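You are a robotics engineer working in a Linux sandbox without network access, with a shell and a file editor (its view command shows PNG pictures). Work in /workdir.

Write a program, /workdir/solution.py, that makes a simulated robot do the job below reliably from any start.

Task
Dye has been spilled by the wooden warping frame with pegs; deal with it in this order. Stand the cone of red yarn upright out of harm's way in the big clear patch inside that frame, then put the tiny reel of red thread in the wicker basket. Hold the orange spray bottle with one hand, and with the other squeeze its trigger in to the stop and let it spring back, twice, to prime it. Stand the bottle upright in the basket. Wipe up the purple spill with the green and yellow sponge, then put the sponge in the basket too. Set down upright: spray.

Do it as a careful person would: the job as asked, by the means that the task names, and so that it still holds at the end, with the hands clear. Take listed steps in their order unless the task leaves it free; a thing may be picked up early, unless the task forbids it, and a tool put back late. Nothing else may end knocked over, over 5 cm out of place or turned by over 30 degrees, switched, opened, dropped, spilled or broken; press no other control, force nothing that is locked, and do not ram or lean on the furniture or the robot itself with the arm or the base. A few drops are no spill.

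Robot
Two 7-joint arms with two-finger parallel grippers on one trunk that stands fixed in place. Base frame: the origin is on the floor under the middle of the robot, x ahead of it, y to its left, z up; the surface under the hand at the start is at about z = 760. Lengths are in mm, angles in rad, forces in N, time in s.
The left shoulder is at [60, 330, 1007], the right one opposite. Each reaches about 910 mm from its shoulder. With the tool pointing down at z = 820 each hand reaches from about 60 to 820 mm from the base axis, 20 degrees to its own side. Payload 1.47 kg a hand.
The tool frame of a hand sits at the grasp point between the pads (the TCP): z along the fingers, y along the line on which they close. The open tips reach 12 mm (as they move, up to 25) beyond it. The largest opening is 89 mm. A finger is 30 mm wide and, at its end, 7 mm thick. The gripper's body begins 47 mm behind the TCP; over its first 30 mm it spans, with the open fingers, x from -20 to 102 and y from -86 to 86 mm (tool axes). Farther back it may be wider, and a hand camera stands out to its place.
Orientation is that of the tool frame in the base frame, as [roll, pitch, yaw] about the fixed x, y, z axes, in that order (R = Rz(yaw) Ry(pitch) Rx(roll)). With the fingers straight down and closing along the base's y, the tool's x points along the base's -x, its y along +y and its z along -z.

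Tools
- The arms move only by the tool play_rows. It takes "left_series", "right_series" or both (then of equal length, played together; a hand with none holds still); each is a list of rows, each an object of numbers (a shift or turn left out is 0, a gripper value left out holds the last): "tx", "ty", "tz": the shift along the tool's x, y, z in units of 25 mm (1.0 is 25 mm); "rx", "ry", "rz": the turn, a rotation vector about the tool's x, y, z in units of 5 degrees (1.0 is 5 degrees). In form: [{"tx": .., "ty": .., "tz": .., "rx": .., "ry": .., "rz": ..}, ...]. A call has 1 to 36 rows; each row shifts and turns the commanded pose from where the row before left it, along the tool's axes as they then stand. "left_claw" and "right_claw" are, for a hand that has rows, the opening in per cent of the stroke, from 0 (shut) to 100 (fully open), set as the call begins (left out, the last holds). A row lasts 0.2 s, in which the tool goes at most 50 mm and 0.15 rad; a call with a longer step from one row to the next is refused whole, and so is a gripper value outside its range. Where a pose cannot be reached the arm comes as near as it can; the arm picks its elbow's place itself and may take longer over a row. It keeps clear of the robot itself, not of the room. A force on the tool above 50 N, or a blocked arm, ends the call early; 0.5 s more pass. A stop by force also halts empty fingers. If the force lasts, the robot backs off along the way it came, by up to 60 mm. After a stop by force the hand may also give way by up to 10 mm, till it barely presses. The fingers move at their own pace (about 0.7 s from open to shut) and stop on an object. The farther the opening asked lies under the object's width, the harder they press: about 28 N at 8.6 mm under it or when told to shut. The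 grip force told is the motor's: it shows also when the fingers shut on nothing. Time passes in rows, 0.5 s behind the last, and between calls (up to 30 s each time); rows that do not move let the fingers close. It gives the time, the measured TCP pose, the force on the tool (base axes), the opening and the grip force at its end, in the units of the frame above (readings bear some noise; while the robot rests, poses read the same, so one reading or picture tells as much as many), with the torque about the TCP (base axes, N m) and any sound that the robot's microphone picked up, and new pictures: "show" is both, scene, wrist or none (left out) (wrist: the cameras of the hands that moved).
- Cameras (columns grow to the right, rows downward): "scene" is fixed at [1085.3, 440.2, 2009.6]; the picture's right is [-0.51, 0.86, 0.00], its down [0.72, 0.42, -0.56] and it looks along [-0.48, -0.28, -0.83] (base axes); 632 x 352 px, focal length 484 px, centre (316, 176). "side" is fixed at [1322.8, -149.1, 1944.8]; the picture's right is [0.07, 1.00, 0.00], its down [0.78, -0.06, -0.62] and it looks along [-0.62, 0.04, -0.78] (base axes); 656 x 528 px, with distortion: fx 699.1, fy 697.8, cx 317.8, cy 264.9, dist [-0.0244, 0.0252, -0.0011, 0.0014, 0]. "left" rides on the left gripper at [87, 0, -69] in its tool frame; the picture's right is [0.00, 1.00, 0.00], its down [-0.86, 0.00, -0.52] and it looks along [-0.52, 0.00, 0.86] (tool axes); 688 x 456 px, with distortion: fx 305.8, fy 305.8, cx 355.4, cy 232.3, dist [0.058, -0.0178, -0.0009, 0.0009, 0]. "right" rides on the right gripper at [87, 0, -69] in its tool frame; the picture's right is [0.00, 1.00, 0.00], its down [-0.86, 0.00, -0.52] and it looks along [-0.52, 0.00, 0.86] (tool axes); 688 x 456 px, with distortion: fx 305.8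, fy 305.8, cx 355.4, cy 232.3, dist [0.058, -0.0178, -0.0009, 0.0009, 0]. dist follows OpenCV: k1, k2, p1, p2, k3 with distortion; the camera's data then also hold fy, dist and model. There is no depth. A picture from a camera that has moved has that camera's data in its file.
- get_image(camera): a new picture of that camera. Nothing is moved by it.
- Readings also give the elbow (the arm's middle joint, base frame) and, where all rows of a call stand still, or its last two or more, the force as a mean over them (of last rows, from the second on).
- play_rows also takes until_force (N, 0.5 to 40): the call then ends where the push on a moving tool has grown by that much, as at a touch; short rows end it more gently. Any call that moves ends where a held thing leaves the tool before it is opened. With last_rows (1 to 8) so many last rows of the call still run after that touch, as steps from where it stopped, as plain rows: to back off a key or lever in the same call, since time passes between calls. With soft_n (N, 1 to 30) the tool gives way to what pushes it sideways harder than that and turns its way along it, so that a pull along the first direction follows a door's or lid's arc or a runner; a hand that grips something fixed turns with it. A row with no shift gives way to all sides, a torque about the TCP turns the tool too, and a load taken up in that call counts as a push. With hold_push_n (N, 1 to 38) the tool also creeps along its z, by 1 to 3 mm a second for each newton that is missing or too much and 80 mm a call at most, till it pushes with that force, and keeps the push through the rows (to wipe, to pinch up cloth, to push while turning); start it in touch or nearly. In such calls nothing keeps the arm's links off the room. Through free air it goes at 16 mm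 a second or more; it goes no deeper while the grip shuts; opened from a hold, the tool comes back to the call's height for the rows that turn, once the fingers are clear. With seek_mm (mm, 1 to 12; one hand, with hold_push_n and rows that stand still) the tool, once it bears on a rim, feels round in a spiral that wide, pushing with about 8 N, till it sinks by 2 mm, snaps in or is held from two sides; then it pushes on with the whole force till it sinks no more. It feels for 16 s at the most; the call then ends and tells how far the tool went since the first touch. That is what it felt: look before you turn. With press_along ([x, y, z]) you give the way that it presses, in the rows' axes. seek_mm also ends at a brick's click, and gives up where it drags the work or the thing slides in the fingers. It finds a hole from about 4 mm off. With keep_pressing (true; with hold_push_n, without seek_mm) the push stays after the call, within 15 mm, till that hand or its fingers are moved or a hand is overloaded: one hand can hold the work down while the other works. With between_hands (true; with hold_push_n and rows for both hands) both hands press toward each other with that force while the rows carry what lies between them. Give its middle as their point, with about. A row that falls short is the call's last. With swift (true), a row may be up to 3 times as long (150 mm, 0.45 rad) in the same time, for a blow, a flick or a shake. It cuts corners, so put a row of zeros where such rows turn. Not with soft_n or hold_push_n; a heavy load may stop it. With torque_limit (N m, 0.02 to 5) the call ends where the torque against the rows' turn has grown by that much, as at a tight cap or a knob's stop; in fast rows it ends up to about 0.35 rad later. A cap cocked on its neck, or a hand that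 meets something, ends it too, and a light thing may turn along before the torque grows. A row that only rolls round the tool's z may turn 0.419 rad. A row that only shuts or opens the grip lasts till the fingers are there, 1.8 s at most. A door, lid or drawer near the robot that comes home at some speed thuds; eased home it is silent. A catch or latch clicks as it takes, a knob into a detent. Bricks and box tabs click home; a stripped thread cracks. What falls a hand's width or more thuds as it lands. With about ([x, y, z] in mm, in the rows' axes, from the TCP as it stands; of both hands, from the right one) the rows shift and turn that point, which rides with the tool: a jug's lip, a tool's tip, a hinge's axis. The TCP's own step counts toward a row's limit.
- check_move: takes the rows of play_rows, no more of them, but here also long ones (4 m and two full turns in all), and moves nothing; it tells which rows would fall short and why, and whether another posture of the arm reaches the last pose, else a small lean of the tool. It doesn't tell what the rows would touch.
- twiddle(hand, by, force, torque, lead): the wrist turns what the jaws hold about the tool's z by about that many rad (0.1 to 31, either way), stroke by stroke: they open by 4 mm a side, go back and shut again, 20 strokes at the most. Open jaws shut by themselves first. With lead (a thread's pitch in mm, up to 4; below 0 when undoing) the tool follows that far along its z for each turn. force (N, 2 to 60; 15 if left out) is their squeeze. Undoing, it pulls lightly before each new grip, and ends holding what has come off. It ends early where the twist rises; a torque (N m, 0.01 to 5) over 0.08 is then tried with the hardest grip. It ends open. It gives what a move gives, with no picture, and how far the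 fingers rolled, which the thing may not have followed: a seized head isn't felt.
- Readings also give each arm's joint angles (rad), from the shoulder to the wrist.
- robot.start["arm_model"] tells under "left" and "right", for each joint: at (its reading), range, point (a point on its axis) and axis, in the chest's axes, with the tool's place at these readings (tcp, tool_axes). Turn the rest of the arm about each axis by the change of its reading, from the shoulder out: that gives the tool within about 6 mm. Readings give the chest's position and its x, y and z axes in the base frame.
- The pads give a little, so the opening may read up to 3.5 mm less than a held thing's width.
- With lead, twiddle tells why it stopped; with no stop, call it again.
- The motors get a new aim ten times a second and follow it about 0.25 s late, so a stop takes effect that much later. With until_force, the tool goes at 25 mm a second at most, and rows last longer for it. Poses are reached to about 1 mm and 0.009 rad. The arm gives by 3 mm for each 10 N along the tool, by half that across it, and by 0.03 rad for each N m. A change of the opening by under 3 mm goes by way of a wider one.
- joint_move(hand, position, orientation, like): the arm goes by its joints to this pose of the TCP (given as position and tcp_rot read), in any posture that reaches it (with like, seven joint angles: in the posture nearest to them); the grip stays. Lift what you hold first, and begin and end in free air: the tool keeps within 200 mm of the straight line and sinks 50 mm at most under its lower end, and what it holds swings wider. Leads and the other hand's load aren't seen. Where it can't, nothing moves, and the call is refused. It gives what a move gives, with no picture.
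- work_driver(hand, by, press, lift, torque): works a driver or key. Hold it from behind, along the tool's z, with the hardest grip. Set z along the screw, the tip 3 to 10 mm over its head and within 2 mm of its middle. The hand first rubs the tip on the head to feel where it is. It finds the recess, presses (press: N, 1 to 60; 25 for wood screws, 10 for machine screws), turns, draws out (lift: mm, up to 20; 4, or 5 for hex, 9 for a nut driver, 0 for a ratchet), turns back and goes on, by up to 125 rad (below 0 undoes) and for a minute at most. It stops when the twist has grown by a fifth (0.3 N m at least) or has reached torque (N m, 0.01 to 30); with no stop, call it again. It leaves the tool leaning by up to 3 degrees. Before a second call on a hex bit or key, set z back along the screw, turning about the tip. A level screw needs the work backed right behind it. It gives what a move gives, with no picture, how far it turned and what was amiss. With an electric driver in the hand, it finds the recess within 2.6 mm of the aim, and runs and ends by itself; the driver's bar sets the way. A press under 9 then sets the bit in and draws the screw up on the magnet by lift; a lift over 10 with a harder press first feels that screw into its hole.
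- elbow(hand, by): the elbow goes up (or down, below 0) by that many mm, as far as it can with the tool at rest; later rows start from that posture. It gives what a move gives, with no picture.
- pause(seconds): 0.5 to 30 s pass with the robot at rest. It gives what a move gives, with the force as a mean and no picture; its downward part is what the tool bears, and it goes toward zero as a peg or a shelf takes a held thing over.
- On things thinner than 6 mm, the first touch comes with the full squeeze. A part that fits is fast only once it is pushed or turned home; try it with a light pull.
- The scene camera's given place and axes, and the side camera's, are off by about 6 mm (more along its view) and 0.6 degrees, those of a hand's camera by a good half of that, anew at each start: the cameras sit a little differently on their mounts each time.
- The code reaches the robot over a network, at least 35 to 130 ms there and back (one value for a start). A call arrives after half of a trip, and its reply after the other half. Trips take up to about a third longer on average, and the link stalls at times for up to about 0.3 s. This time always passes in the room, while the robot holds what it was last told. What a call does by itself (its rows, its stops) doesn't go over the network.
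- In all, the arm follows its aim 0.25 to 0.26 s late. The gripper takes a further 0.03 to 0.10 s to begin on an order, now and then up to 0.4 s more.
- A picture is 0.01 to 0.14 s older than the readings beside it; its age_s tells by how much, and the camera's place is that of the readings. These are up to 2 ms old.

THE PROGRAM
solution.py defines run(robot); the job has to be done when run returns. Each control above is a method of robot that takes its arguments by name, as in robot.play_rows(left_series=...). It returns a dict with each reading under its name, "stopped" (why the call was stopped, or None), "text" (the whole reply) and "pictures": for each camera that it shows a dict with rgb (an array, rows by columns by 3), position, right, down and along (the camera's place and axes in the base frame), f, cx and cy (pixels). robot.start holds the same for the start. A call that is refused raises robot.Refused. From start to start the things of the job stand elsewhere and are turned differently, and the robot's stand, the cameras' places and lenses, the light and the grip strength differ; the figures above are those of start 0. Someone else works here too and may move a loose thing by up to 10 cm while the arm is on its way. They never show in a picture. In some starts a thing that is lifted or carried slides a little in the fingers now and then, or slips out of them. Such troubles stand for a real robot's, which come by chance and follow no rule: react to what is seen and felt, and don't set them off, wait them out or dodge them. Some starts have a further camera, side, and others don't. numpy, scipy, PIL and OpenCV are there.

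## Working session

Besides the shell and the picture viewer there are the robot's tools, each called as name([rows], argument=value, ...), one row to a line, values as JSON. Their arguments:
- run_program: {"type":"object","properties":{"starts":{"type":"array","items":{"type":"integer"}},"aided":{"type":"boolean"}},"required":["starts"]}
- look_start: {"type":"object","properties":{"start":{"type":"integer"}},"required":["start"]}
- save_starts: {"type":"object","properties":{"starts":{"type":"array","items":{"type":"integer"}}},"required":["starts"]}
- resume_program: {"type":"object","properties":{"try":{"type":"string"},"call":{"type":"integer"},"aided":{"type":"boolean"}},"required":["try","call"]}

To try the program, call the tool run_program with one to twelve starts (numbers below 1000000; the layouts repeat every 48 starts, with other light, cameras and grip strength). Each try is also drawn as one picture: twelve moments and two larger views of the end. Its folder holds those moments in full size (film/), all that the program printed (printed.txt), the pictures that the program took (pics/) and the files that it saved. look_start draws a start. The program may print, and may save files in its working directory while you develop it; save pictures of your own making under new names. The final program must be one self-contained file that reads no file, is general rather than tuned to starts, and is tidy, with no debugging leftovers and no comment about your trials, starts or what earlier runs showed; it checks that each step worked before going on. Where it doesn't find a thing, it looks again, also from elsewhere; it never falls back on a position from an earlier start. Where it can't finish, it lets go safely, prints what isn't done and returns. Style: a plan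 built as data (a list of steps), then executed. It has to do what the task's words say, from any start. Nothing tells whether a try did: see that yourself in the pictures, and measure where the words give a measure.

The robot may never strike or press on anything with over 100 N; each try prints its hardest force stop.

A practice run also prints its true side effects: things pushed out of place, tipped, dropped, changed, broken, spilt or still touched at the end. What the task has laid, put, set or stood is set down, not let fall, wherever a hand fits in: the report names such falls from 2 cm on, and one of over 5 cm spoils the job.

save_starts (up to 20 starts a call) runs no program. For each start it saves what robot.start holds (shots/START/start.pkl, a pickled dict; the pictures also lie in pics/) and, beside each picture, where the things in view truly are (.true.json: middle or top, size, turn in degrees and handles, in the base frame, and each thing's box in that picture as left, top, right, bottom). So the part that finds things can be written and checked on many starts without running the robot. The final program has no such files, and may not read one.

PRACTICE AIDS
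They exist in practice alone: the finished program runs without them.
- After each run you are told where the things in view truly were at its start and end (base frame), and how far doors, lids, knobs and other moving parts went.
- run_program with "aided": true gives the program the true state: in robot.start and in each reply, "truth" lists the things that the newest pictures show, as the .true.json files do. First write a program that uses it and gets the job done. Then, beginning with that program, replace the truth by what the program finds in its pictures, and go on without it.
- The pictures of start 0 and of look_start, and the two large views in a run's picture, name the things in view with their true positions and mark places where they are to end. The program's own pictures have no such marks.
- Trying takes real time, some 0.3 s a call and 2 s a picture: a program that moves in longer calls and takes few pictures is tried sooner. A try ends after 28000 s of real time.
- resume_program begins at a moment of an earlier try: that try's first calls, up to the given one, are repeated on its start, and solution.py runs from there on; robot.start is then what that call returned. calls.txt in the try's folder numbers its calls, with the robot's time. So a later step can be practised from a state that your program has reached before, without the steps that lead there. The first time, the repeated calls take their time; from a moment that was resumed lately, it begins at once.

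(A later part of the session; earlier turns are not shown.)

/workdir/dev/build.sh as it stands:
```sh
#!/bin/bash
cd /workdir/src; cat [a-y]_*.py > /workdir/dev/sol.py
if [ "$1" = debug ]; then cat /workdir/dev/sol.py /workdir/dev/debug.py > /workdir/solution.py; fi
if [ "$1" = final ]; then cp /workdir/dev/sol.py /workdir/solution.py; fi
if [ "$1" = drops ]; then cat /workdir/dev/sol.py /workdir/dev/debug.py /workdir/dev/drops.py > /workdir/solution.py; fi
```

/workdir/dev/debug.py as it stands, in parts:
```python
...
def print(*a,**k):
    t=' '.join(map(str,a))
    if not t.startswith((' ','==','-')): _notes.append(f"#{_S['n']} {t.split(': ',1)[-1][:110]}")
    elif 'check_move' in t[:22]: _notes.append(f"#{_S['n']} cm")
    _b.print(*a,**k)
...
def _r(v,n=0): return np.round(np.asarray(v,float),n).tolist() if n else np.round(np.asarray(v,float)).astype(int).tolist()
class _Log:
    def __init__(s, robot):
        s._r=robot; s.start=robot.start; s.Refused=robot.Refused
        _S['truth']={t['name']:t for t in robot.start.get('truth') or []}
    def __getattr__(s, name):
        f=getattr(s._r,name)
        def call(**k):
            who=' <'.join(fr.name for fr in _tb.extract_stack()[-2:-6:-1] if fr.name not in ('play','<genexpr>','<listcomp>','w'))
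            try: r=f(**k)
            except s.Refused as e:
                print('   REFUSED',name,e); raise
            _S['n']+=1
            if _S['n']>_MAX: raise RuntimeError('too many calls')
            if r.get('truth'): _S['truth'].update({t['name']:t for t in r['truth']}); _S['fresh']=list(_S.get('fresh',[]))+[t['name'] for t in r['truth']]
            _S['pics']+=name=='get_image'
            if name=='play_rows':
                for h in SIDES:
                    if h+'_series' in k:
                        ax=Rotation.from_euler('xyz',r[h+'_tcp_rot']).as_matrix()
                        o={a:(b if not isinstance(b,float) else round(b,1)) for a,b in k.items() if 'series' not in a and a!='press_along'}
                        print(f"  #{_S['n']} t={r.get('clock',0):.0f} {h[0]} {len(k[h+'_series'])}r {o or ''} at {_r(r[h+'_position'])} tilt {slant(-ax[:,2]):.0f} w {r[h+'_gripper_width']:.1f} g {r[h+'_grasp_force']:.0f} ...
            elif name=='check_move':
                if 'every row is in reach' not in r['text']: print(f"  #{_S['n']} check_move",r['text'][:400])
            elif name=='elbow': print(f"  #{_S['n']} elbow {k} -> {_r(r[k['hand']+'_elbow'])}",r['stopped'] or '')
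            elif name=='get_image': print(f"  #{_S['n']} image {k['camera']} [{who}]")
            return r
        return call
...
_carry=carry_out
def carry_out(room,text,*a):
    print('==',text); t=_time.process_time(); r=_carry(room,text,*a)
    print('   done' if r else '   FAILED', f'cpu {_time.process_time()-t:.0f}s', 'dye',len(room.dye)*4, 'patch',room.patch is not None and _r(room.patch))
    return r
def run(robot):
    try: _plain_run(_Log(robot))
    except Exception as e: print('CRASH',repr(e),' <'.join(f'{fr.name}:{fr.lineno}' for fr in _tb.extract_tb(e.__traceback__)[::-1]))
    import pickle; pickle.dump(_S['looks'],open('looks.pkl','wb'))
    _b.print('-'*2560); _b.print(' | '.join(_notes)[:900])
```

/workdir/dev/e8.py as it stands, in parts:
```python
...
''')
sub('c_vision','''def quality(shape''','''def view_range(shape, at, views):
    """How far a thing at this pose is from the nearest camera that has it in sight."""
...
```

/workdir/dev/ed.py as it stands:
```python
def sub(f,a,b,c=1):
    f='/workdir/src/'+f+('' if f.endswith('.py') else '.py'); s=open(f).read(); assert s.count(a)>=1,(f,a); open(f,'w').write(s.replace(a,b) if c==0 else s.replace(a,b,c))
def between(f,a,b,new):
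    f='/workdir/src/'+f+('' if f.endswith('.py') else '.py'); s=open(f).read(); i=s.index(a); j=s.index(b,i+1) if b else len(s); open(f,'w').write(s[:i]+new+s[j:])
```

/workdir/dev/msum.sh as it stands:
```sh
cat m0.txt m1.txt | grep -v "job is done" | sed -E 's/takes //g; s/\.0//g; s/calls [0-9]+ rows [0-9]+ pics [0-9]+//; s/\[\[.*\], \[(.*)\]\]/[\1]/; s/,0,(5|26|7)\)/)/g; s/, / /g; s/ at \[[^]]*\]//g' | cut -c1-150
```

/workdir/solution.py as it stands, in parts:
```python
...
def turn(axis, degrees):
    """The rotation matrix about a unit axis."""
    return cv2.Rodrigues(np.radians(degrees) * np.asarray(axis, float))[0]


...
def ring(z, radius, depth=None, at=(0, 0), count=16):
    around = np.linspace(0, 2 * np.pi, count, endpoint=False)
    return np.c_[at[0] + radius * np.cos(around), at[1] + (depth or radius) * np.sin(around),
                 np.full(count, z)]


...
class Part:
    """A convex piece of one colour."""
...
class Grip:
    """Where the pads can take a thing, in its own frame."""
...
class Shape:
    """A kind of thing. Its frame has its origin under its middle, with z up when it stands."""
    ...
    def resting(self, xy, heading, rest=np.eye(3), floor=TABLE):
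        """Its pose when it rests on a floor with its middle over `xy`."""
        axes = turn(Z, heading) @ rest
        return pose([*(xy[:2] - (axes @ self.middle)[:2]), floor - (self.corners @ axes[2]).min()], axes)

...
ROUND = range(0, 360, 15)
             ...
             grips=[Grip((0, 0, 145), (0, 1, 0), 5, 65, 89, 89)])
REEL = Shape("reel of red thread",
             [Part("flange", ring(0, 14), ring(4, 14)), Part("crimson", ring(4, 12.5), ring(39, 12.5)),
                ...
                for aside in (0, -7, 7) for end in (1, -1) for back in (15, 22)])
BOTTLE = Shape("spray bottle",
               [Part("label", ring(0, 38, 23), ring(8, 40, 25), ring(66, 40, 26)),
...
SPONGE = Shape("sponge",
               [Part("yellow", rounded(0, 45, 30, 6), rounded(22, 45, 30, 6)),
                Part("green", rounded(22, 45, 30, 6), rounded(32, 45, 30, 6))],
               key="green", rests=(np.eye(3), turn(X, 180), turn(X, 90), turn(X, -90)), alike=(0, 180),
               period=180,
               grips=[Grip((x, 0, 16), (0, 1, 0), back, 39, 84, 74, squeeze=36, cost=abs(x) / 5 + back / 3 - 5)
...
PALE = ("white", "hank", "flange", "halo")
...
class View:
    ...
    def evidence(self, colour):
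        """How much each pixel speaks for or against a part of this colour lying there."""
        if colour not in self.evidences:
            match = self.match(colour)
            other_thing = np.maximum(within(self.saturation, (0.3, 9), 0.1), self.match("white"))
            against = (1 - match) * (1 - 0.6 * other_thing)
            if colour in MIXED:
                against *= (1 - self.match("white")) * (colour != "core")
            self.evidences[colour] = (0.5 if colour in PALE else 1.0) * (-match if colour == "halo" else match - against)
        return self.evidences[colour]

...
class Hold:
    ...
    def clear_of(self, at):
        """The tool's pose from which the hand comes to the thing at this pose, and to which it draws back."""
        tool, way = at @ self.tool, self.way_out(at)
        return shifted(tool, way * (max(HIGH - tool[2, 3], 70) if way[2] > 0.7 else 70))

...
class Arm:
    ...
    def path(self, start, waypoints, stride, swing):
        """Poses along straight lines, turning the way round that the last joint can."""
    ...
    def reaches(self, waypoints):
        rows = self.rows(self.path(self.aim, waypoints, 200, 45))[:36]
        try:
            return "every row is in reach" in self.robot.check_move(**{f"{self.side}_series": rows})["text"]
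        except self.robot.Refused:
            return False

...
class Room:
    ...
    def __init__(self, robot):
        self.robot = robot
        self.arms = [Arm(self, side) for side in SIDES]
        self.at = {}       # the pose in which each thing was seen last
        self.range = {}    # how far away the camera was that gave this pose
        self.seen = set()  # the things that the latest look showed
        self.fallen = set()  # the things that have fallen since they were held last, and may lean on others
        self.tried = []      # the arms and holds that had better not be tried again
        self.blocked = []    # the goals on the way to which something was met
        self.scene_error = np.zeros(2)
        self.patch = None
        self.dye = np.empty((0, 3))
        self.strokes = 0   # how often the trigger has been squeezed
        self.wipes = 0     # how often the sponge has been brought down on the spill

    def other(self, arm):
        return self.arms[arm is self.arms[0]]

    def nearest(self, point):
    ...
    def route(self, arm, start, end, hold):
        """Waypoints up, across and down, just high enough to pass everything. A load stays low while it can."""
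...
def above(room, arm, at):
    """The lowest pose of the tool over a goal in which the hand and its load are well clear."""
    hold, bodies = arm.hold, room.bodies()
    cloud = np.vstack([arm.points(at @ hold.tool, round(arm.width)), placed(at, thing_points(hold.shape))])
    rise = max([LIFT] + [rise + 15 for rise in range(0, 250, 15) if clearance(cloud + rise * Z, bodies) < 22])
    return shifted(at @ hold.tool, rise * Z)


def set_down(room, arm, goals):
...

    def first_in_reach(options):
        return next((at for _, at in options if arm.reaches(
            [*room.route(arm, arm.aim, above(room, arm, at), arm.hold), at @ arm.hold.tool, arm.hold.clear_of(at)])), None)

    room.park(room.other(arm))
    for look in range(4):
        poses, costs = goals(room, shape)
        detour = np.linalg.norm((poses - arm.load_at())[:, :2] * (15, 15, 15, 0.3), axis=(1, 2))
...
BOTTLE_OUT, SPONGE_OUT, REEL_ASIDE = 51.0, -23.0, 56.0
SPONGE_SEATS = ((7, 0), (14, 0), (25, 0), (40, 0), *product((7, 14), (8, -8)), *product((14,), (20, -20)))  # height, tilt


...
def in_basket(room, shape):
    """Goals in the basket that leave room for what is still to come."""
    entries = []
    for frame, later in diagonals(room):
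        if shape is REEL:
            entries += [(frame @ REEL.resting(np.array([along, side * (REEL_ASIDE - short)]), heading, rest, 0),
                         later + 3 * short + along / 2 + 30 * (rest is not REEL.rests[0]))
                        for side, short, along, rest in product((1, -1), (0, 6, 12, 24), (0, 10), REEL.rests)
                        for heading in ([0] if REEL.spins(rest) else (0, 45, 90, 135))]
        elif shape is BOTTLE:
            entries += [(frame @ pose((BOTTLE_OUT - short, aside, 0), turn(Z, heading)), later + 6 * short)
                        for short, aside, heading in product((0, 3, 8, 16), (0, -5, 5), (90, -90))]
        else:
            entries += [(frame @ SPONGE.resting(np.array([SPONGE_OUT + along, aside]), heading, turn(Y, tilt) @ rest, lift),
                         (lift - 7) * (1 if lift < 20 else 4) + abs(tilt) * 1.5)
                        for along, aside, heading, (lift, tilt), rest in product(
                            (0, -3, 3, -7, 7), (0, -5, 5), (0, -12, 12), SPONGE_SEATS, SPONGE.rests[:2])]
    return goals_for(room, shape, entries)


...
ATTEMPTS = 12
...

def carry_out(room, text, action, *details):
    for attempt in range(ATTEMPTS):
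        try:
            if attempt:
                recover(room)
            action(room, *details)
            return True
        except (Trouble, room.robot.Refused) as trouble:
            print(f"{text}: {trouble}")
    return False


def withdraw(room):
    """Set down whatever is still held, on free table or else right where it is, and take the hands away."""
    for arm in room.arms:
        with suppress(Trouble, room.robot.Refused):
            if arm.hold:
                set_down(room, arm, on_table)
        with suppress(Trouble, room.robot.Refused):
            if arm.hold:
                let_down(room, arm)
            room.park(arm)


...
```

```bash
cd /workdir/dev; cat > e_tidy.py <<'E'
from ed import *
between('b_shapes','REEL = Shape(','BOTTLE = Shape(','''REEL_GRIPS = [
    Grip((0, 0, 32), (0, 1, 0), 15, 26, 60, 40, leans=range(-40, 41, 10)),
    *[Grip((0, 0, 21.5), (0, 1, 0), 16.5 + abs(lean - 90) / 5, 26, opening, 40, leans=(lean, -lean), cost=cost)
      for lean in range(50, 131, 10) for opening, cost in ((60, 5), (42, 40))],
    *[Grip((0, aside, 21.5), (0, 0, end), back, 42, 68, 56, along=(1, 0, 0), leans=(0,), cost=25 + abs(aside))
      for aside in (0, -7, 7) for end in (1, -1) for back in (15, 22)]]
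REEL = Shape("reel of red thread",
             [Part("flange", ring(0, 14), ring(4, 14)), Part("crimson", ring(4, 12.5), ring(39, 12.5)),
              Part("flange", ring(39, 14), ring(43, 14))],
             halo=[Part("halo", ring(z - 6, 19), ring(z + 6, 19)) for z in (2, 41)],
             key="crimson", rests=(np.eye(3), turn(Y, 90)), alike=ROUND, period=180, grips=REEL_GRIPS)
''')
sub('c_vision','''            self.evidences[colour] = (0.5 if colour in PALE else 1.0) * (-match if colour == "halo" else match - against)
''','''            weight = 0.5 if colour in PALE else 1.0
            self.evidences[colour] = weight * (-match if colour == "halo" else match - against)
''')
sub('h_carry','''    def first_in_reach(options):
        return next((at for _, at in options if arm.reaches(
            [*room.route(arm, arm.aim, above(room, arm, at), arm.hold), at @ arm.hold.tool, arm.hold.clear_of(at)])), None)
''','''    def first_in_reach(options):
        for _, at in options:
            way = room.route(arm, arm.aim, above(room, arm, at), arm.hold)
            if arm.reaches([*way, at @ arm.hold.tool, arm.hold.clear_of(at)]):
                return at
        return None
''')
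sub('i_steps','''SPONGE_SEATS = ((7, 0), (14, 0), (25, 0), (40, 0), *product((7, 14), (8, -8)), *product((14,), (20, -20)))  # height, tilt
''','''# The sponge may come to lie on the basket's sloping walls, at these heights and tilts:
SPONGE_SEATS = ((7, 0), (14, 0), (25, 0), (40, 0), (7, 8), (7, -8), (14, 8), (14, -8), (14, 20), (14, -20))
''')
sub('i_steps','''            entries += [(frame @ SPONGE.resting(np.array([SPONGE_OUT + along, aside]), heading, turn(Y, tilt) @ rest, lift),
                         (lift - 7) * (1 if lift < 20 else 4) + abs(tilt) * 1.5)
                        for along, aside, heading, (lift, tilt), rest in product(
                            (0, -3, 3, -7, 7), (0, -5, 5), (0, -12, 12), SPONGE_SEATS, SPONGE.rests[:2])]
''','''            spots = np.array(list(product((0, -3, 3, -7, 7), (0, -5, 5)))) + (SPONGE_OUT, 0)
            entries += [(frame @ SPONGE.resting(spot, heading, turn(Y, tilt) @ rest, lift),
                         (lift - 7) * (1 if lift < 20 else 4) + abs(tilt) * 1.5)
                        for spot, heading, (lift, tilt), rest
                        in product(spots, (0, -12, 12), SPONGE_SEATS, SPONGE.rests[:2])]
''')
sub('g_room','''        self.at = {}       # the pose in which each thing was seen last
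        self.range = {}    # how far away the camera was that gave this pose
        self.seen = set()  # the things that the latest look showed
''','''        self.at = {}         # the pose in which each thing was seen last
        self.range = {}      # how far away the camera was that gave this pose
        self.seen = set()    # the things that the latest look showed
''')
sub('g_room','''        self.scene_error = np.zeros(2)
        self.patch = None
        self.dye = np.empty((0, 3))
        self.strokes = 0   # how often the trigger has been squeezed
        self.wipes = 0     # how often the sponge has been brought down on the spill
''','''        self.strokes = 0     # how often the trigger has been squeezed
        self.wipes = 0       # how often the sponge has been brought down on the spill
        self.patch = None    # the middle of the frame's clear patch
        self.dye = np.empty((0, 3))
        self.scene_error = np.zeros(2)
''')
between('j_plan','def carry_out','def withdraw','''def carry_out(room, text, action, *details):
    """Do a step, starting over from a fresh look whatever goes wrong; tell whether it worked."""
    for attempt in range(ATTEMPTS):
        try:
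            if attempt:
                recover(room)
            action(room, *details)
            return True
        except Exception as trouble:
            print(f"{text}: {trouble}")
    return False


''')
s=open('debug.py').read()
s=s.replace("""def carry_out(room,text,*a):
    print('==',text); t=_time.process_time(); r=_carry(room,text,*a)
""","""def _loud(f):
    def w(room,*a):
        try: return f(room,*a)
        except (Trouble,room.robot.Refused): raise
        except Exception as e: print('BUG',repr(e),' <'.join(f'{fr.name}:{fr.lineno}' for fr in _tb.extract_tb(e.__traceback__)[::-1])); raise
    return w
recover=_loud(recover)
def carry_out(room,text,action,*a):
    print('==',text); t=_time.process_time(); r=_carry(room,text,_loud(action),*a)
""")
s=s.replace("raise RuntimeError('too many calls')","raise _Cap('too many calls')").replace("class _Log:","class _Cap(BaseException): pass\nclass _Log:").replace("except Exception as e: print('CRASH'","except (Exception,_Cap) as e: print('CRASH'")
open('debug.py','w').write(s)
E
PYTHONPATH=. python3 e_tidy.py && bash build.sh final && awk 'length>120' ../solution.py; python3 -c "import sys; sys.path.insert(0,'/workdir'); import solution"; grep -n "carry_out\|except" mock.py | head; (python3 mock.py 0 24 > m0.txt 2>&1 & python3 mock.py 24 48 > m1.txt 2>&1; wait); bash msum.sh | head -70
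```

```text
0 18s  l cone(40) l reel(30,0,15) r spra(10) l spra(10) l spon(10,15,25) [17 17 23]
1 19s  l cone(40) l reel(20,0,15) r spra(0) l spra(10) r spon(30,15,25) l spon(0,0,25) [21 -21 8]
2 16s  l cone(40) r reel(30,0,15) r spra(20) l spra(20) r spon(10,-15,25) [15 15 23]
3 17s  l cone(40) l reel(20,0,15) r spra(10) l spra(10) r spon(0,0,16) [-15 15 33]
4 16s  l cone(30) l reel(20,0,15) r spra(10) l spra(10) l spon(10,15,25) [-17 17 23]
5 16s  l cone(20) l reel(20,0,15) r spra(35,0,17) l spra(10) l spon(0,15,25) [-15 -15 23]
6 17s  r cone(30) r reel(20,0,15) r spra(10) l spra(20) r spon(0,0,25) [-21 21 8]
7 14s  l cone(40) l reel(20,0,15) r spra(10) l spra(20) r spon(0,0,16) [17 12 33]
8 21s  l cone(40) r reel(30,0,15) r spra(10) l spra(10) r spon(0,0,16) l spon(0,-15,25) [16 16 8]
9 24s  l cone(40) l reel(20,0,15) r spra(10) l spra(10) r spon(10,0,16) l spon(0,-15,25) [-16 16 7]
10 19s  l cone(30) r reel(30,0,15) r spra(0) l spra(10) l spon(10,15,25) [-17 -17 23]
11 24s  l cone(40) l reel(20,0,15) r spra(10) l spra(10) r spon(10,0,16) l spon(0,0,25) [21 21 8]
12 17s  l cone(30) l reel(20,0,15) r spra(0) l spra(10) l spon(10,15,25) [-17 17 23]
13 19s  l cone(40) r reel(20,0,15) r spra(0) l spra(10) l spon(10,15,25) [17 17 23]
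14 18s  l cone(30) l reel(20,0,15) r spra(10) l spra(10) l spon(10,15,25) [-17 -17 23]
15 15s  l cone(40) l reel(20,0,15) r spra(20) l spra(10) l spon(10,15,25) [17 -17 23]
16 14s  l cone(30) l reel(30,0,15) l spra(20) l spon(0,0,25) [14 20 14]
17 22s  l cone(40) l reel(20,0,15) r spra(10) l spra(20) r spon(10,0,16) l spon(0,0,25) [-21 21 8]
18 17s  l cone(30) l reel(20,0,15) r spra(0) l spra(10) l spon(10,15,25) [17 17 23]
19 18s  l cone(40) r reel(30,0,15) l spra(30) r spon(10,0,16) l spon(10,15,25) [18 -18 8]
20 17s  r cone(40) l reel(20,0,15) r spra(0) l spra(10) r spon(0,0,25) [-21 -21 8]
21 16s  l cone(20) l reel(20,0,15) r spra(10) l spra(10) l spon(0,15,25) [-15 -15 23]
22 19s  r cone(30) l reel(20,0,15) r spra(10) l spra(10) r spon(0,0,25) [21 -21 8]
23 16s  l cone(20) l reel(20,0,15) r spra(0) l spra(10) l spon(10,15,25) [-17 17 23]
24 17s  l cone(40) l reel(20,0,15) r spra(10) l spra(10) l spon(10,15,25) [17 17 23]
25 15s  r cone(40) r reel(20,0,15) r spra(10) l spra(20) r spon(0,0,25) [-21 -21 8]
26 19s  l cone(20) l reel(20,0,15) r spra(0) l spra(10) l spon(0,15,25) [-15 -15 23]
27 18s  l cone(40) r reel(20,0,15) r spra(0) l spra(10) l spon(10,15,25) [17 17 23]
28 16s  l cone(40) r reel(30,0,15) r spra(10) l spra(20) r spon(10,-15,25) [15 15 23]
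29 22s  r cone(40) l reel(20,0,15) r spra(10) l spra(10) r spon(0,0,16) l spon(10,15,25) [17 17 23]
30 16s  r cone(40) r reel(20,0,15) r spra(0) l spra(10) r spon(0,15,25) [-15 15 23]
31 15s  l cone(30) l reel(20,0,15) l spra(30) l spon(10,15,25) [17 -17 23]
32 21s  l cone(40) l reel(20,0,15) r spra(0) l spra(20) r spon(10,0,16) l spon(10,15,25) [-17 -17 23]
33 18s  l cone(30) l reel(20,0,15) r spra(0) l spra(10) r spon(0,0,25) [14 20 14]
34 18s  l cone(40) r reel(20,0,15) r spra(20) l spra(10) r spon(0,0,25) [-21 -21 8]
35 18s  l cone(40) r reel(20,0,15) r spra(20) l spra(10) r spon(10,15,25) [-17 17 23]
36 21s  l cone(40) l reel(20,0,15) l spra(30) r spon(10,0,16) l spon(0,0,25) [-21 21 8]
37 17s  l cone(30) l reel(20,0,15) r spra(10) l spra(10) l spon(10,15,25) [17 -17 23]
38 16s  l cone(20) r reel(10,0,15) l reel(20,0,15) l spra(0) l spon(0,15,25) [-15 -15 23]
39 19s  l cone(30) r reel(20,0,15) r spra(10) l spra(10) l spon(0,0,25) [14 -20 14]
40 15s  l cone(40) r reel(40,0,15) r spra(10) l spra(10) l spon(10,15,25) [-17 -17 23]
41 15s  l cone(40) l reel(20,0,15) r spra(10) l spra(10) l spon(10,15,25) [-17 17 23]
42 14s  r cone(30) r reel(20,0,15) r spra(0) l spra(10) r spon(0,0,25) [-14 20 14]
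43 19s  l cone(30) r reel(20,0,15) r spra(0) l spra(10) l spon(10,15,25) [17 -17 23]
44 19s  l cone(40) l reel(20,0,15) r spra(10) l spra(10) r spon(0,15,25) [15 -15 23]
45 16s  l cone(40) l reel(20,0,15) r spra(0) l spra(10) l spon(10,15,25) [-17 -17 23]
46 15s  l cone(20) l reel(30,0,15) l spra(10) l spon(0,15,25) [-15 -15 23]
47 17s  l cone(40) l reel(20,0,15) r spra(0) l spra(20) l spon(10,15,25) [-17 -17 23]
```

run_program(starts=[120,121,122,123,124,125,126,127,128,129,130,131], aided=false)

```text
start 120: the program ran to its end; ended at 377 s after 184 calls; force stops 0; side effects: none; picture: runs/026_start120/film.png
truly, at the start (base frame, mm): small yarn cone middle [490.0, 11.0, 847.0], turned -163.0 degrees; space inside the warping board top [750.0, 70.0, 760.0], turned -90.0 degrees; thread spool middle [329.0, -147.0, 781.0], turned -79.0 degrees; wicker basket middle [408.0, 248.0, 805.0], turned -2.0 degrees; stain remover spray middle [455.0, -348.0, 872.0], turned -90.0 degrees; stain remover spray trigger middle [455.0, -317.0, 940.0], turned to -0.0 degrees (shut 0.0, open 20.0); basket top [408.0, 248.0, 768.0], turned -2.0 degrees; sponge middle [311.0, 42.0, 776.0]; taut yarn hank middle [626.0, -50.0, 813.0], turned -90.0 degrees
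truly, at the end (base frame, mm): small yarn cone middle [745.0, 59.0, 847.0], turned -148.0 degrees; space inside the warping board top [750.0, 70.0, 760.0], turned -90.0 degrees; thread spool middle [447.0, 203.0, 789.0], turned -66.0 degrees; wicker basket middle [408.0, 244.0, 805.0], turned -1.0 degrees; stain remover spray middle [377.0, 201.0, 880.0], turned 132.0 degrees; stain remover spray trigger middle [398.0, 178.0, 948.0], turned to -0.0 degrees (shut 0.0, open 20.0); basket top [408.0, 244.0, 768.0], turned -1.0 degrees; sponge middle [424.0, 262.0, 784.0]; yarn scale tare button middle [594.0, 705.0, 781.0], slid to -0.0 (shut 0.0, open 2.0)
truly, parts that move: stain remover spray trigger turns from 0 (shut) to 20 (open) degrees: -0 at the start, -0 to 20 on the way, -0 at the end; yarn scale tare button slides from 0 (shut) to 2 (open) mm: -0 at the start, -0 to -0 on the way, -0 at the end
The job is done.

start 121: the program ran to its end; ended at 484 s after 234 calls; force stops 0; side effects: none; picture: runs/026_start121/film.png
truly, at the start (base frame, mm): small yarn cone middle [513.0, -41.0, 847.0], turned 87.0 degrees; space inside the warping board top [800.0, 20.0, 760.0], turned -90.0 degrees; thread spool middle [386.0, -330.0, 781.0], turned 112.0 degrees; wicker basket middle [468.0, 138.0, 805.0], turned 102.0 degrees; stain remover spray middle [506.0, -583.0, 872.0], turned 156.0 degrees; stain remover spray trigger middle [534.0, -596.0, 940.0], turned to -0.0 degrees (shut 0.0, open 20.0); basket top [468.0, 138.0, 768.0], turned 102.0 degrees; sponge middle [397.0, -98.0, 776.0]; taut yarn hank middle [676.0, -100.0, 813.0], turned -90.0 degrees
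truly, at the end (base frame, mm): small yarn cone middle [791.0, -1.0, 848.0], turned 102.0 degrees; space inside the warping board top [800.0, 20.0, 760.0], turned -90.0 degrees; thread spool middle [512.0, 104.0, 782.0], turned 63.0 degrees; wicker basket middle [466.0, 136.0, 805.0], turned 102.0 degrees; stain remover spray middle [444.0, 87.0, 880.0], turned 147.0 degrees; stain remover spray trigger middle [470.0, 70.0, 948.0], turned to -0.0 degrees (shut 0.0, open 20.0); basket top [466.0, 136.0, 768.0], turned 102.0 degrees; sponge middle [479.0, 159.0, 784.0]
truly, parts that move: stain remover spray trigger turns from 0 (shut) to 20 (open) degrees: -0 at the start, -0 to 20 on the way, -0 at the end
put the reel of red thread in the basket: the reel of red thread slipped out of the fingers
The job is done.

start 122: the program ran to its end; ended at 385 s after 185 calls; force stops 0; side effects: none; picture: runs/026_start122/film.png
truly, at the start (base frame, mm): small yarn cone middle [401.0, 105.0, 847.0], turned -21.0 degrees; space inside the warping board top [700.0, 120.0, 760.0], turned -90.0 degrees; thread spool middle [266.0, -147.0, 781.0], turned 36.0 degrees; wicker basket middle [313.0, 276.0, 805.0], turned 96.0 degrees; stain remover spray middle [249.0, -289.0, 872.0], turned 68.0 degrees; stain remover spray trigger middle [237.0, -317.0, 940.0], turned to -0.0 degrees (shut 0.0, open 20.0); basket top [313.0, 276.0, 768.0], turned 96.0 degrees; sponge middle [253.0, 9.0, 776.0]; taut yarn hank middle [576.0, 0.0, 813.0], turned -90.0 degrees
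truly, at the end (base frame, mm): small yarn cone middle [685.0, 98.0, 847.0], turned 38.0 degrees; space inside the warping board top [700.0, 120.0, 760.0], turned -90.0 degrees; thread spool middle [349.0, 318.0, 789.0], turned 148.0 degrees; wicker basket middle [311.0, 276.0, 805.0], turned 96.0 degrees; stain remover spray middle [276.0, 313.0, 880.0], turned -130.0 degrees; stain remover spray trigger middle [296.0, 337.0, 948.0], turned to -0.0 degrees (shut 0.0, open 20.0); basket top [311.0, 276.0, 768.0], turned 96.0 degrees; sponge middle [327.0, 256.0, 787.0]; yarn scale tare button middle [544.0, 755.0, 781.0], slid to -0.0 (shut 0.0, open 2.0)
truly, parts that move: stain remover spray trigger turns from 0 (shut) to 20 (open) degrees: -0 at the start, -0 to 20 on the way, -0 at the end; yarn scale tare button slides from 0 (shut) to 2 (open) mm: -0 at the start, -0 to -0 on the way, -0 at the end
The job is done.

start 123: the program ran to its end; ended at 385 s after 190 calls; force stops 0; side effects: none; picture: runs/026_start123/film.png
truly, at the start (base frame, mm): small yarn cone middle [305.0, -114.0, 847.0], turned 126.0 degrees; space inside the warping board top [750.0, 70.0, 760.0], turned -90.0 degrees; thread spool middle [487.0, -214.0, 781.0], turned -152.0 degrees; wicker basket middle [379.0, 201.0, 805.0], turned -99.0 degrees; stain remover spray middle [315.0, -260.0, 872.0], turned -154.0 degrees; stain remover spray trigger middle [342.0, -246.0, 940.0], turned to -0.0 degrees (shut 0.0, open 20.0); basket top [379.0, 201.0, 768.0], turned -99.0 degrees; sponge middle [324.0, 16.0, 776.0]; taut yarn hank middle [626.0, -50.0, 813.0], turned -90.0 degrees
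truly, at the end (base frame, mm): small yarn cone middle [731.0, 51.0, 847.0], turned 156.0 degrees; space inside the warping board top [750.0, 70.0, 760.0], turned -90.0 degrees; thread spool middle [432.0, 237.0, 789.0], turned 126.0 degrees; wicker basket middle [379.0, 201.0, 805.0], turned -100.0 degrees; stain remover spray middle [355.0, 250.0, 880.0], turned -145.0 degrees; stain remover spray trigger middle [380.0, 267.0, 948.0], turned to -0.0 degrees (shut 0.0, open 20.0); basket top [379.0, 201.0, 768.0], turned -100.0 degrees; sponge middle [397.0, 186.0, 784.0]; yarn scale tare button middle [594.0, 705.0, 781.0], slid to -0.0 (shut 0.0, open 2.0)
truly, parts that move: stain remover spray trigger turns from 0 (shut) to 20 (open) degrees: -0 at the start, -0 to 20 on the way, -0 at the end; yarn scale tare button slides from 0 (shut) to 2 (open) mm: -0 at the start, -0 to -0 on the way, -0 at the end
The job is done.

start 124: the program ran to its end; ended at 401 s after 204 calls; force stops 0; side effects: none; picture: runs/026_start124/film.png
truly, at the start (base frame, mm): small yarn cone middle [536.0, 3.0, 847.0], turned 111.0 degrees; space inside the warping board top [800.0, 70.0, 760.0], turned -90.0 degrees; thread spool middle [395.0, -329.0, 781.0], turned -141.0 degrees; wicker basket middle [437.0, 239.0, 805.0], turned -131.0 degrees; stain remover spray middle [465.0, -232.0, 872.0], turned -111.0 degrees; stain remover spray trigger middle [476.0, -203.0, 940.0], turned to -0.0 degrees (shut 0.0, open 20.0); basket top [437.0, 239.0, 768.0], turned -131.0 degrees; sponge middle [362.0, 5.0, 776.0]
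truly, at the end (base frame, mm): small yarn cone middle [799.0, 46.0, 848.0], turned 125.0 degrees; space inside the warping board top [800.0, 70.0, 760.0], turned -90.0 degrees; thread spool middle [494.0, 243.0, 789.0], turned 126.0 degrees; wicker basket middle [437.0, 239.0, 805.0], turned -131.0 degrees; stain remover spray middle [448.0, 191.0, 880.0], turned -176.0 degrees; stain remover spray trigger middle [479.0, 193.0, 948.0], turned to -0.0 degrees (shut 0.0, open 20.0); basket top [437.0, 239.0, 768.0], turned -131.0 degrees; sponge middle [436.0, 268.0, 784.0]
truly, parts that move: stain remover spray trigger turns from 0 (shut) to 20 (open) degrees: -0 at the start, -0 to 20 on the way, -0 at the end
The job is done.

start 125: the program ran to its end; ended at 468 s after 253 calls; force stops 0; side effects: none; picture: runs/026_start125/film.png
truly, at the start (base frame, mm): small yarn cone middle [528.0, -15.0, 847.0], turned -104.0 degrees; space inside the warping board top [800.0, 20.0, 760.0], turned -90.0 degrees; thread spool middle [369.0, -80.0, 781.0], turned -138.0 degrees; wicker basket middle [444.0, 177.0, 805.0], turned 7.0 degrees; stain remover spray middle [456.0, -540.0, 872.0], turned 147.0 degrees; stain remover spray trigger middle [482.0, -556.0, 940.0], turned to -0.0 degrees (shut 0.0, open 20.0); basket top [444.0, 177.0, 768.0], turned 7.0 degrees; sponge middle [425.0, -271.0, 776.0]
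truly, at the end (base frame, mm): small yarn cone middle [795.0, 1.0, 847.0], turned -104.0 degrees; space inside the warping board top [800.0, 20.0, 760.0], turned -90.0 degrees; thread spool middle [490.0, 142.0, 789.0], turned -118.0 degrees; wicker basket middle [444.0, 177.0, 805.0], turned 7.0 degrees; stain remover spray middle [422.0, 131.0, 880.0], turned 143.0 degrees; stain remover spray trigger middle [446.0, 112.0, 948.0], turned to -0.0 degrees (shut 0.0, open 20.0); basket top [444.0, 177.0, 768.0], turned 7.0 degrees; sponge middle [460.0, 197.0, 784.0]
truly, parts that move: stain remover spray trigger turns from 0 (shut) to 20 (open) degrees: -0 at the start, -0 to 20 on the way, -0 at the end
prime the spray bottle: the spray bottle slid in the fingers
stand the spray bottle in the basket: the spray bottle slipped out of the fingers
The job is done.

start 126: the program ran to its end; ended at 436 s after 227 calls; force stops 0; side effects: none; picture: runs/026_start126/film.png
truly, at the start (base frame, mm): small yarn cone middle [470.0, 3.0, 847.0], turned 38.0 degrees; space inside the warping board top [750.0, 20.0, 760.0], turned -90.0 degrees; thread spool middle [456.0, -244.0, 781.0], turned 144.0 degrees; wicker basket middle [353.0, 203.0, 805.0], turned 175.0 degrees; stain remover spray middle [484.0, -532.0, 872.0], turned 131.0 degrees; stain remover spray trigger middle [505.0, -556.0, 940.0], turned to -0.0 degrees (shut 0.0, open 20.0); basket top [353.0, 203.0, 768.0], turned 175.0 degrees; sponge middle [385.0, -247.0, 776.0]; taut yarn hank middle [626.0, -100.0, 813.0], turned -90.0 degrees
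truly, at the end (base frame, mm): small yarn cone middle [748.0, -4.0, 847.0], turned 23.0 degrees; space inside the warping board top [750.0, 20.0, 760.0], turned -90.0 degrees; thread spool middle [338.0, 152.0, 782.0], turned 53.0 degrees; wicker basket middle [353.0, 203.0, 805.0], turned 175.0 degrees; stain remover spray middle [318.0, 238.0, 880.0], turned 39.0 degrees; stain remover spray trigger middle [294.0, 219.0, 948.0], turned to -0.0 degrees (shut 0.0, open 20.0); basket top [353.0, 203.0, 768.0], turned 175.0 degrees; sponge middle [372.0, 184.0, 784.0]
truly, parts that move: stain remover spray trigger turns from 0 (shut) to 20 (open) degrees: -0 at the start, -0 to 20 on the way, -0 at the end; yarn scale tare button slides from 0 (shut) to 2 (open) mm: -0 at the start, -0 to -0 on the way, -0 at the end
stand the cone of red yarn in the frame's clear patch: the cone of red yarn slid in the fingers
put the reel of red thread in the basket: the reel of red thread slipped out of the fingers
stand the spray bottle in the basket: the spray bottle slid in the fingers
The job is done.

start 127: the program ran to its end; ended at 356 s after 186 calls; force stops 0; side effects: none; picture: runs/026_start127/film.png
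truly, at the start (base frame, mm): small yarn cone middle [423.0, 42.0, 847.0], turned 41.0 degrees; space inside the warping board top [700.0, 70.0, 760.0], turned -90.0 degrees; thread spool middle [231.0, 68.0, 781.0], turned -54.0 degrees; wicker basket middle [325.0, 258.0, 805.0], turned 28.0 degrees; stain remover spray middle [286.0, -226.0, 872.0], turned 30.0 degrees; stain remover spray trigger middle [259.0, -242.0, 940.0], turned to -0.0 degrees (shut 0.0, open 20.0); basket top [325.0, 258.0, 768.0], turned 28.0 degrees; sponge middle [291.0, -63.0, 776.0]; taut yarn hank middle [576.0, -50.0, 813.0], turned -90.0 degrees
truly, at the end (base frame, mm): small yarn cone middle [686.0, 48.0, 848.0], turned 28.0 degrees; space inside the warping board top [700.0, 70.0, 760.0], turned -90.0 degrees; thread spool middle [309.0, 203.0, 789.0], turned 68.0 degrees; wicker basket middle [325.0, 258.0, 805.0], turned 28.0 degrees; stain remover spray middle [273.0, 265.0, 880.0], turned 73.0 degrees; stain remover spray trigger middle [264.0, 235.0, 948.0], turned to -0.0 degrees (shut 0.0, open 20.0); basket top [325.0, 258.0, 768.0], turned 28.0 degrees; sponge middle [350.0, 251.0, 784.0]; yarn scale tare button middle [544.0, 705.0, 781.0], slid to -0.0 (shut 0.0, open 2.0)
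truly, parts that move: stain remover spray trigger turns from 0 (shut) to 20 (open) degrees: -0 at the start, -0 to 20 on the way, -0 at the end; yarn scale tare button slides from 0 (shut) to 2 (open) mm: -0 at the start, -0 to -0 on the way, -0 at the end
stand the spray bottle in the basket: the spray bottle slid in the fingers
The job is done.

start 128: the program ran to its end; ended at 598 s after 347 calls; force stops 0; side effects: none; picture: runs/026_start128/film.png
truly, at the start (base frame, mm): small yarn cone middle [526.0, 26.0, 847.0], turned 103.0 degrees; space inside the warping board top [800.0, 70.0, 760.0], turned -90.0 degrees; thread spool middle [390.0, -122.0, 781.0], turned 112.0 degrees; wicker basket middle [410.0, 216.0, 805.0], turned 167.0 degrees; stain remover spray middle [401.0, -407.0, 872.0], turned 159.0 degrees; stain remover spray trigger middle [429.0, -418.0, 940.0], turned to -0.0 degrees (shut 0.0, open 20.0); basket top [410.0, 216.0, 768.0], turned 167.0 degrees; sponge middle [399.0, 15.0, 776.0]; taut yarn hank middle [676.0, -50.0, 813.0], turned -90.0 degrees
truly, at the end (base frame, mm): small yarn cone middle [798.0, 53.0, 847.0], turned 118.0 degrees; space inside the warping board top [800.0, 70.0, 760.0], turned -90.0 degrees; thread spool middle [438.0, 166.0, 789.0], turned 109.0 degrees; wicker basket middle [407.0, 217.0, 805.0], turned 167.0 degrees; stain remover spray middle [367.0, 184.0, 880.0], turned 122.0 degrees; stain remover spray trigger middle [383.0, 158.0, 948.0], turned to -0.0 degrees (shut 0.0, open 20.0); basket top [407.0, 217.0, 768.0], turned 167.0 degrees; sponge middle [426.0, 229.0, 784.0]
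truly, parts that move: stain remover spray trigger turns from 0 (shut) to 20 (open) degrees: -0 at the start, -0 to 20 on the way, -0 at the end
stand the cone of red yarn in the frame's clear patch: the cone of red yarn touched something on its way
prime the spray bottle: the right hand touched something
prime the spray bottle: the spray bottle touched something on its way
prime the spray bottle: the spray bottle touched something on its way
prime the spray bottle: the spray bottle slipped out of the fingers
prime the spray bottle: the spray bottle touched something on its way
stand the spray bottle in the basket: the spray bottle touched something on its way
The job is done.

start 129: the program ran to its end; ended at 377 s after 190 calls; force stops 0; side effects: none; picture: runs/026_start129/film.png
truly, at the start (base frame, mm): small yarn cone middle [427.0, 54.0, 847.0], turned -97.0 degrees; space inside the warping board top [700.0, 70.0, 760.0], turned -90.0 degrees; thread spool middle [292.0, -59.0, 781.0], turned 115.0 degrees; wicker basket middle [360.0, 230.0, 805.0], turned -90.0 degrees; stain remover spray middle [361.0, -327.0, 872.0], turned 121.0 degrees; stain remover spray trigger middle [377.0, -354.0, 940.0], turned to -0.0 degrees (shut 0.0, open 20.0); basket top [360.0, 230.0, 768.0], turned -90.0 degrees; sponge middle [326.0, 73.0, 776.0]; taut yarn hank middle [576.0, -50.0, 813.0], turned -90.0 degrees
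truly, at the end (base frame, mm): small yarn cone middle [687.0, 56.0, 848.0], turned -82.0 degrees; space inside the warping board top [700.0, 70.0, 760.0], turned -90.0 degrees; thread spool middle [314.0, 184.0, 789.0], turned 69.0 degrees; wicker basket middle [359.0, 230.0, 805.0], turned -90.0 degrees; stain remover spray middle [316.0, 256.0, 880.0], turned 45.0 degrees; stain remover spray trigger middle [294.0, 235.0, 948.0], turned to -0.0 degrees (shut 0.0, open 20.0); basket top [359.0, 230.0, 768.0], turned -90.0 degrees; sponge middle [376.0, 213.0, 784.0]; yarn scale tare button middle [544.0, 705.0, 781.0], slid to -0.0 (shut 0.0, open 2.0)
truly, parts that move: stain remover spray trigger turns from 0 (shut) to 20 (open) degrees: -0 at the start, -0 to 20 on the way, -0 at the end; yarn scale tare button slides from 0 (shut) to 2 (open) mm: -0 at the start, -0 to -0 on the way, -0 at the end
The job is done.

start 130: the program ran to its end; ended at 415 s after 216 calls; force stops 0; side effects: none; picture: runs/026_start130/film.png
truly, at the start (base frame, mm): small yarn cone middle [507.0, 20.0, 847.0], turned -112.0 degrees; space inside the warping board top [800.0, 70.0, 760.0], turned -90.0 degrees; thread spool middle [468.0, -331.0, 781.0], turned 63.0 degrees; wicker basket middle [381.0, 218.0, 805.0], turned 88.0 degrees; stain remover spray middle [556.0, -374.0, 872.0], turned -39.0 degrees; stain remover spray trigger middle [533.0, -354.0, 940.0], turned to -0.0 degrees (shut 0.0, open 20.0); basket top [381.0, 218.0, 768.0], turned 88.0 degrees; sponge middle [384.0, -39.0, 776.0]
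truly, at the end (base frame, mm): small yarn cone middle [789.0, 55.0, 848.0], turned -97.0 degrees; space inside the warping board top [800.0, 70.0, 760.0], turned -90.0 degrees; thread spool middle [426.0, 256.0, 789.0], turned -175.0 degrees; wicker basket middle [381.0, 218.0, 805.0], turned 88.0 degrees; stain remover spray middle [343.0, 249.0, 880.0], turned 43.0 degrees; stain remover spray trigger middle [320.0, 228.0, 948.0], turned to -0.0 degrees (shut 0.0, open 20.0); basket top [381.0, 218.0, 768.0], turned 88.0 degrees; sponge middle [400.0, 198.0, 784.0]
truly, parts that move: stain remover spray trigger turns from 0 (shut) to 20 (open) degrees: -0 at the start, -0 to 20 on the way, -0 at the end
stand the cone of red yarn in the frame's clear patch: the cone of red yarn touched something on its way
The job is done.

start 131: the program ran to its end; ended at 468 s after 248 calls; force stops 0; side effects: none; picture: runs/026_start131/film.png
truly, at the start (base frame, mm): small yarn cone middle [475.0, 24.0, 847.0], turned 90.0 degrees; space inside the warping board top [750.0, 70.0, 760.0], turned -90.0 degrees; thread spool middle [309.0, -288.0, 781.0], turned -16.0 degrees; wicker basket middle [354.0, 228.0, 805.0], turned -167.0 degrees; stain remover spray middle [452.0, -379.0, 872.0], turned -30.0 degrees; stain remover spray trigger middle [425.0, -363.0, 940.0], turned to -0.0 degrees (shut 0.0, open 20.0); basket top [354.0, 228.0, 768.0], turned -167.0 degrees; sponge middle [343.0, 35.0, 776.0]; taut yarn hank middle [626.0, -50.0, 813.0], turned -90.0 degrees
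truly, at the end (base frame, mm): small yarn cone middle [749.0, 51.0, 847.0], turned 103.0 degrees; space inside the warping board top [750.0, 70.0, 760.0], turned -90.0 degrees; thread spool middle [382.0, 280.0, 789.0], turned 90.0 degrees; wicker basket middle [354.0, 228.0, 805.0], turned -167.0 degrees; stain remover spray middle [316.0, 264.0, 880.0], turned -122.0 degrees; stain remover spray trigger middle [333.0, 290.0, 948.0], turned to -0.0 degrees (shut 0.0, open 20.0); basket top [354.0, 228.0, 768.0], turned -167.0 degrees; sponge middle [377.0, 212.0, 784.0]; yarn scale tare button middle [594.0, 705.0, 781.0], slid to -0.0 (shut 0.0, open 2.0)
truly, parts that move: stain remover spray trigger turns from 0 (shut) to 20 (open) degrees: -0 at the start, -0 to 20 on the way, -0 at the end; yarn scale tare button slides from 0 (shut) to 2 (open) mm: -0 at the start, -0 to -0 on the way, -0 at the end
prime the spray bottle: the spray bottle slid in the fingers
prime the spray bottle: the spray bottle slid in the fingers
The job is done.
```

View /workdir/runs/026_start128/film.png

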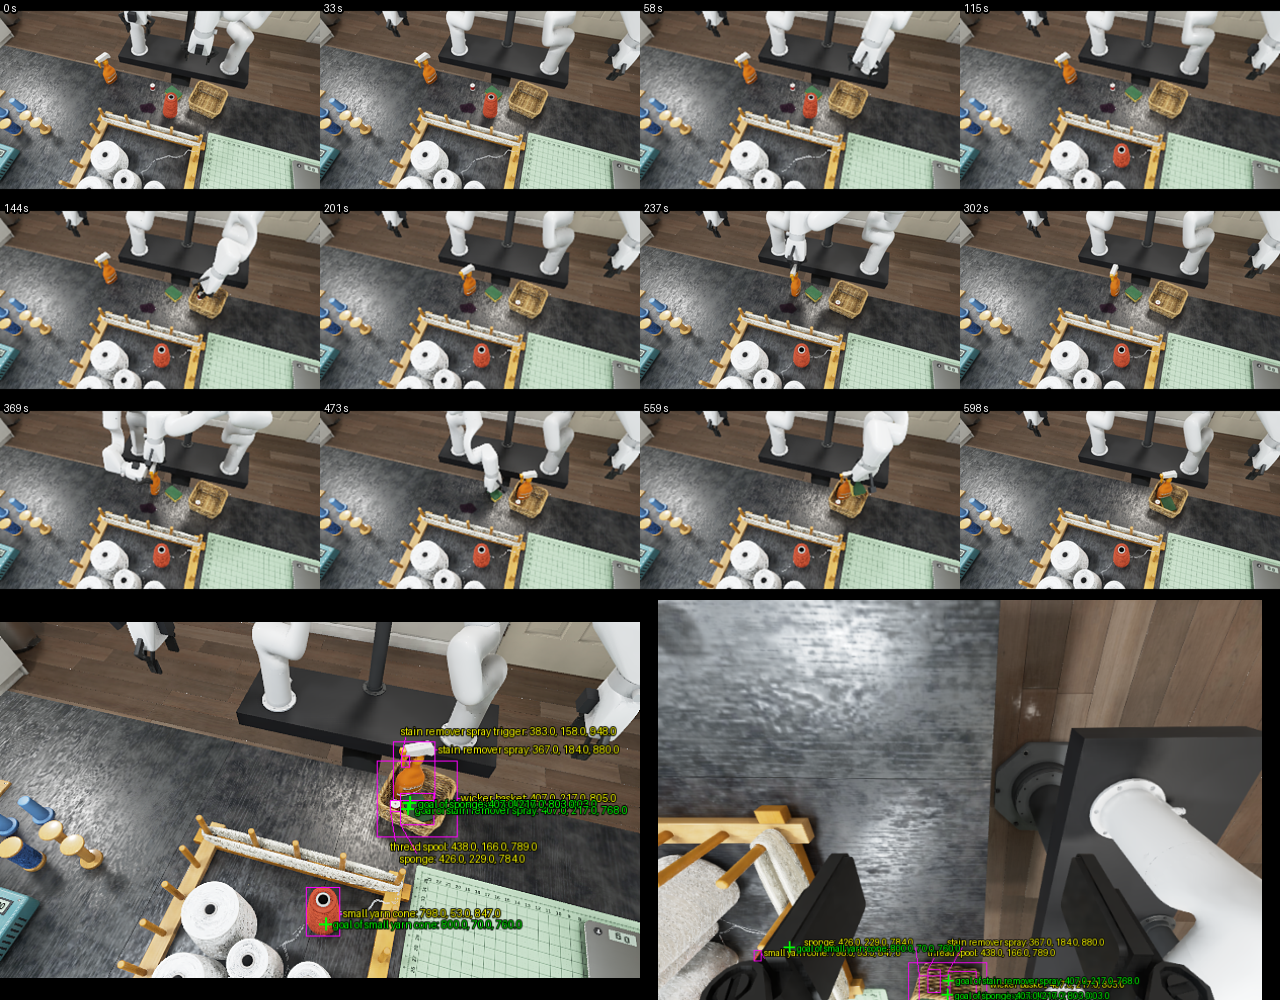

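```bash
cd /workdir/runs; ls 026_start128 026_start128/film; ls 026_start128/pics | tail -8; sed -n 1,12p 026_start128/calls.txt | cut -c1-250; grep -c -i click 026_start1*/calls.txt
```

```text
026_start128:
calls.txt
film
film.png
pics
printed.txt
solution.py

026_start128/film:
00_0s.png
01_33s.png
02_58s.png
03_115s.png
04_144s.png
05_201s.png
06_237s.png
07_302s.png
08_369s.png
09_473s.png
10_559s.png
11_598s.png
378_scene.json
378_scene.png
379_left.json
379_left.png
380_right.json
380_right.png
383_left.json
383_left.png
1 10.8 s play_rows
2 11.6 s play_rows
3 19.4 s play_rows
4 20.2 s play_rows
5 20.2 s get_image
6 20.4 s get_image
7 20.5 s get_image
8 22.2 s check_move
9 26.4 s play_rows
10 26.5 s get_image
11 28.1 s get_image
12 32.4 s play_rows
026_start120/calls.txt:0
026_start121/calls.txt:0
026_start122/calls.txt:0
026_start123/calls.txt:0
026_start124/calls.txt:0
026_start125/calls.txt:0
026_start126/calls.txt:0
026_start127/calls.txt:0
026_start128/calls.txt:0
026_start129/calls.txt:0
026_start130/calls.txt:0
026_start131/calls.txt:0
```

```bash
cd /workdir/dev; cat > sheet.py <<'E'
import sys,glob,numpy as np,cv2
runs=sorted(glob.glob('/workdir/runs/'+sys.argv[1]))
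tiles=[]
for r in runs:
    f=sorted(glob.glob(r+'/film/*.png'))
    a,b=cv2.imread(f[0]),cv2.imread(f[-1])
    h,w=a.shape[:2]
    crop=lambda im: cv2.resize(im[int(h*.2):int(h*.92),int(w*.25):int(w*.85)],(320,214),interpolation=cv2.INTER_AREA)
    t=np.hstack([crop(a),crop(b)]); cv2.putText(t,r.split('start')[-1],(4,16),0,.6,(0,255,255),2); tiles.append(t)
while len(tiles)%2: tiles.append(np.zeros_like(tiles[0]))
cv2.imwrite('/workdir/dev/r.png',np.vstack([np.hstack(tiles[i:i+2]) for i in range(0,len(tiles),2)]))
E
python3 sheet.py '026_*'
```

```text
(no output)
```

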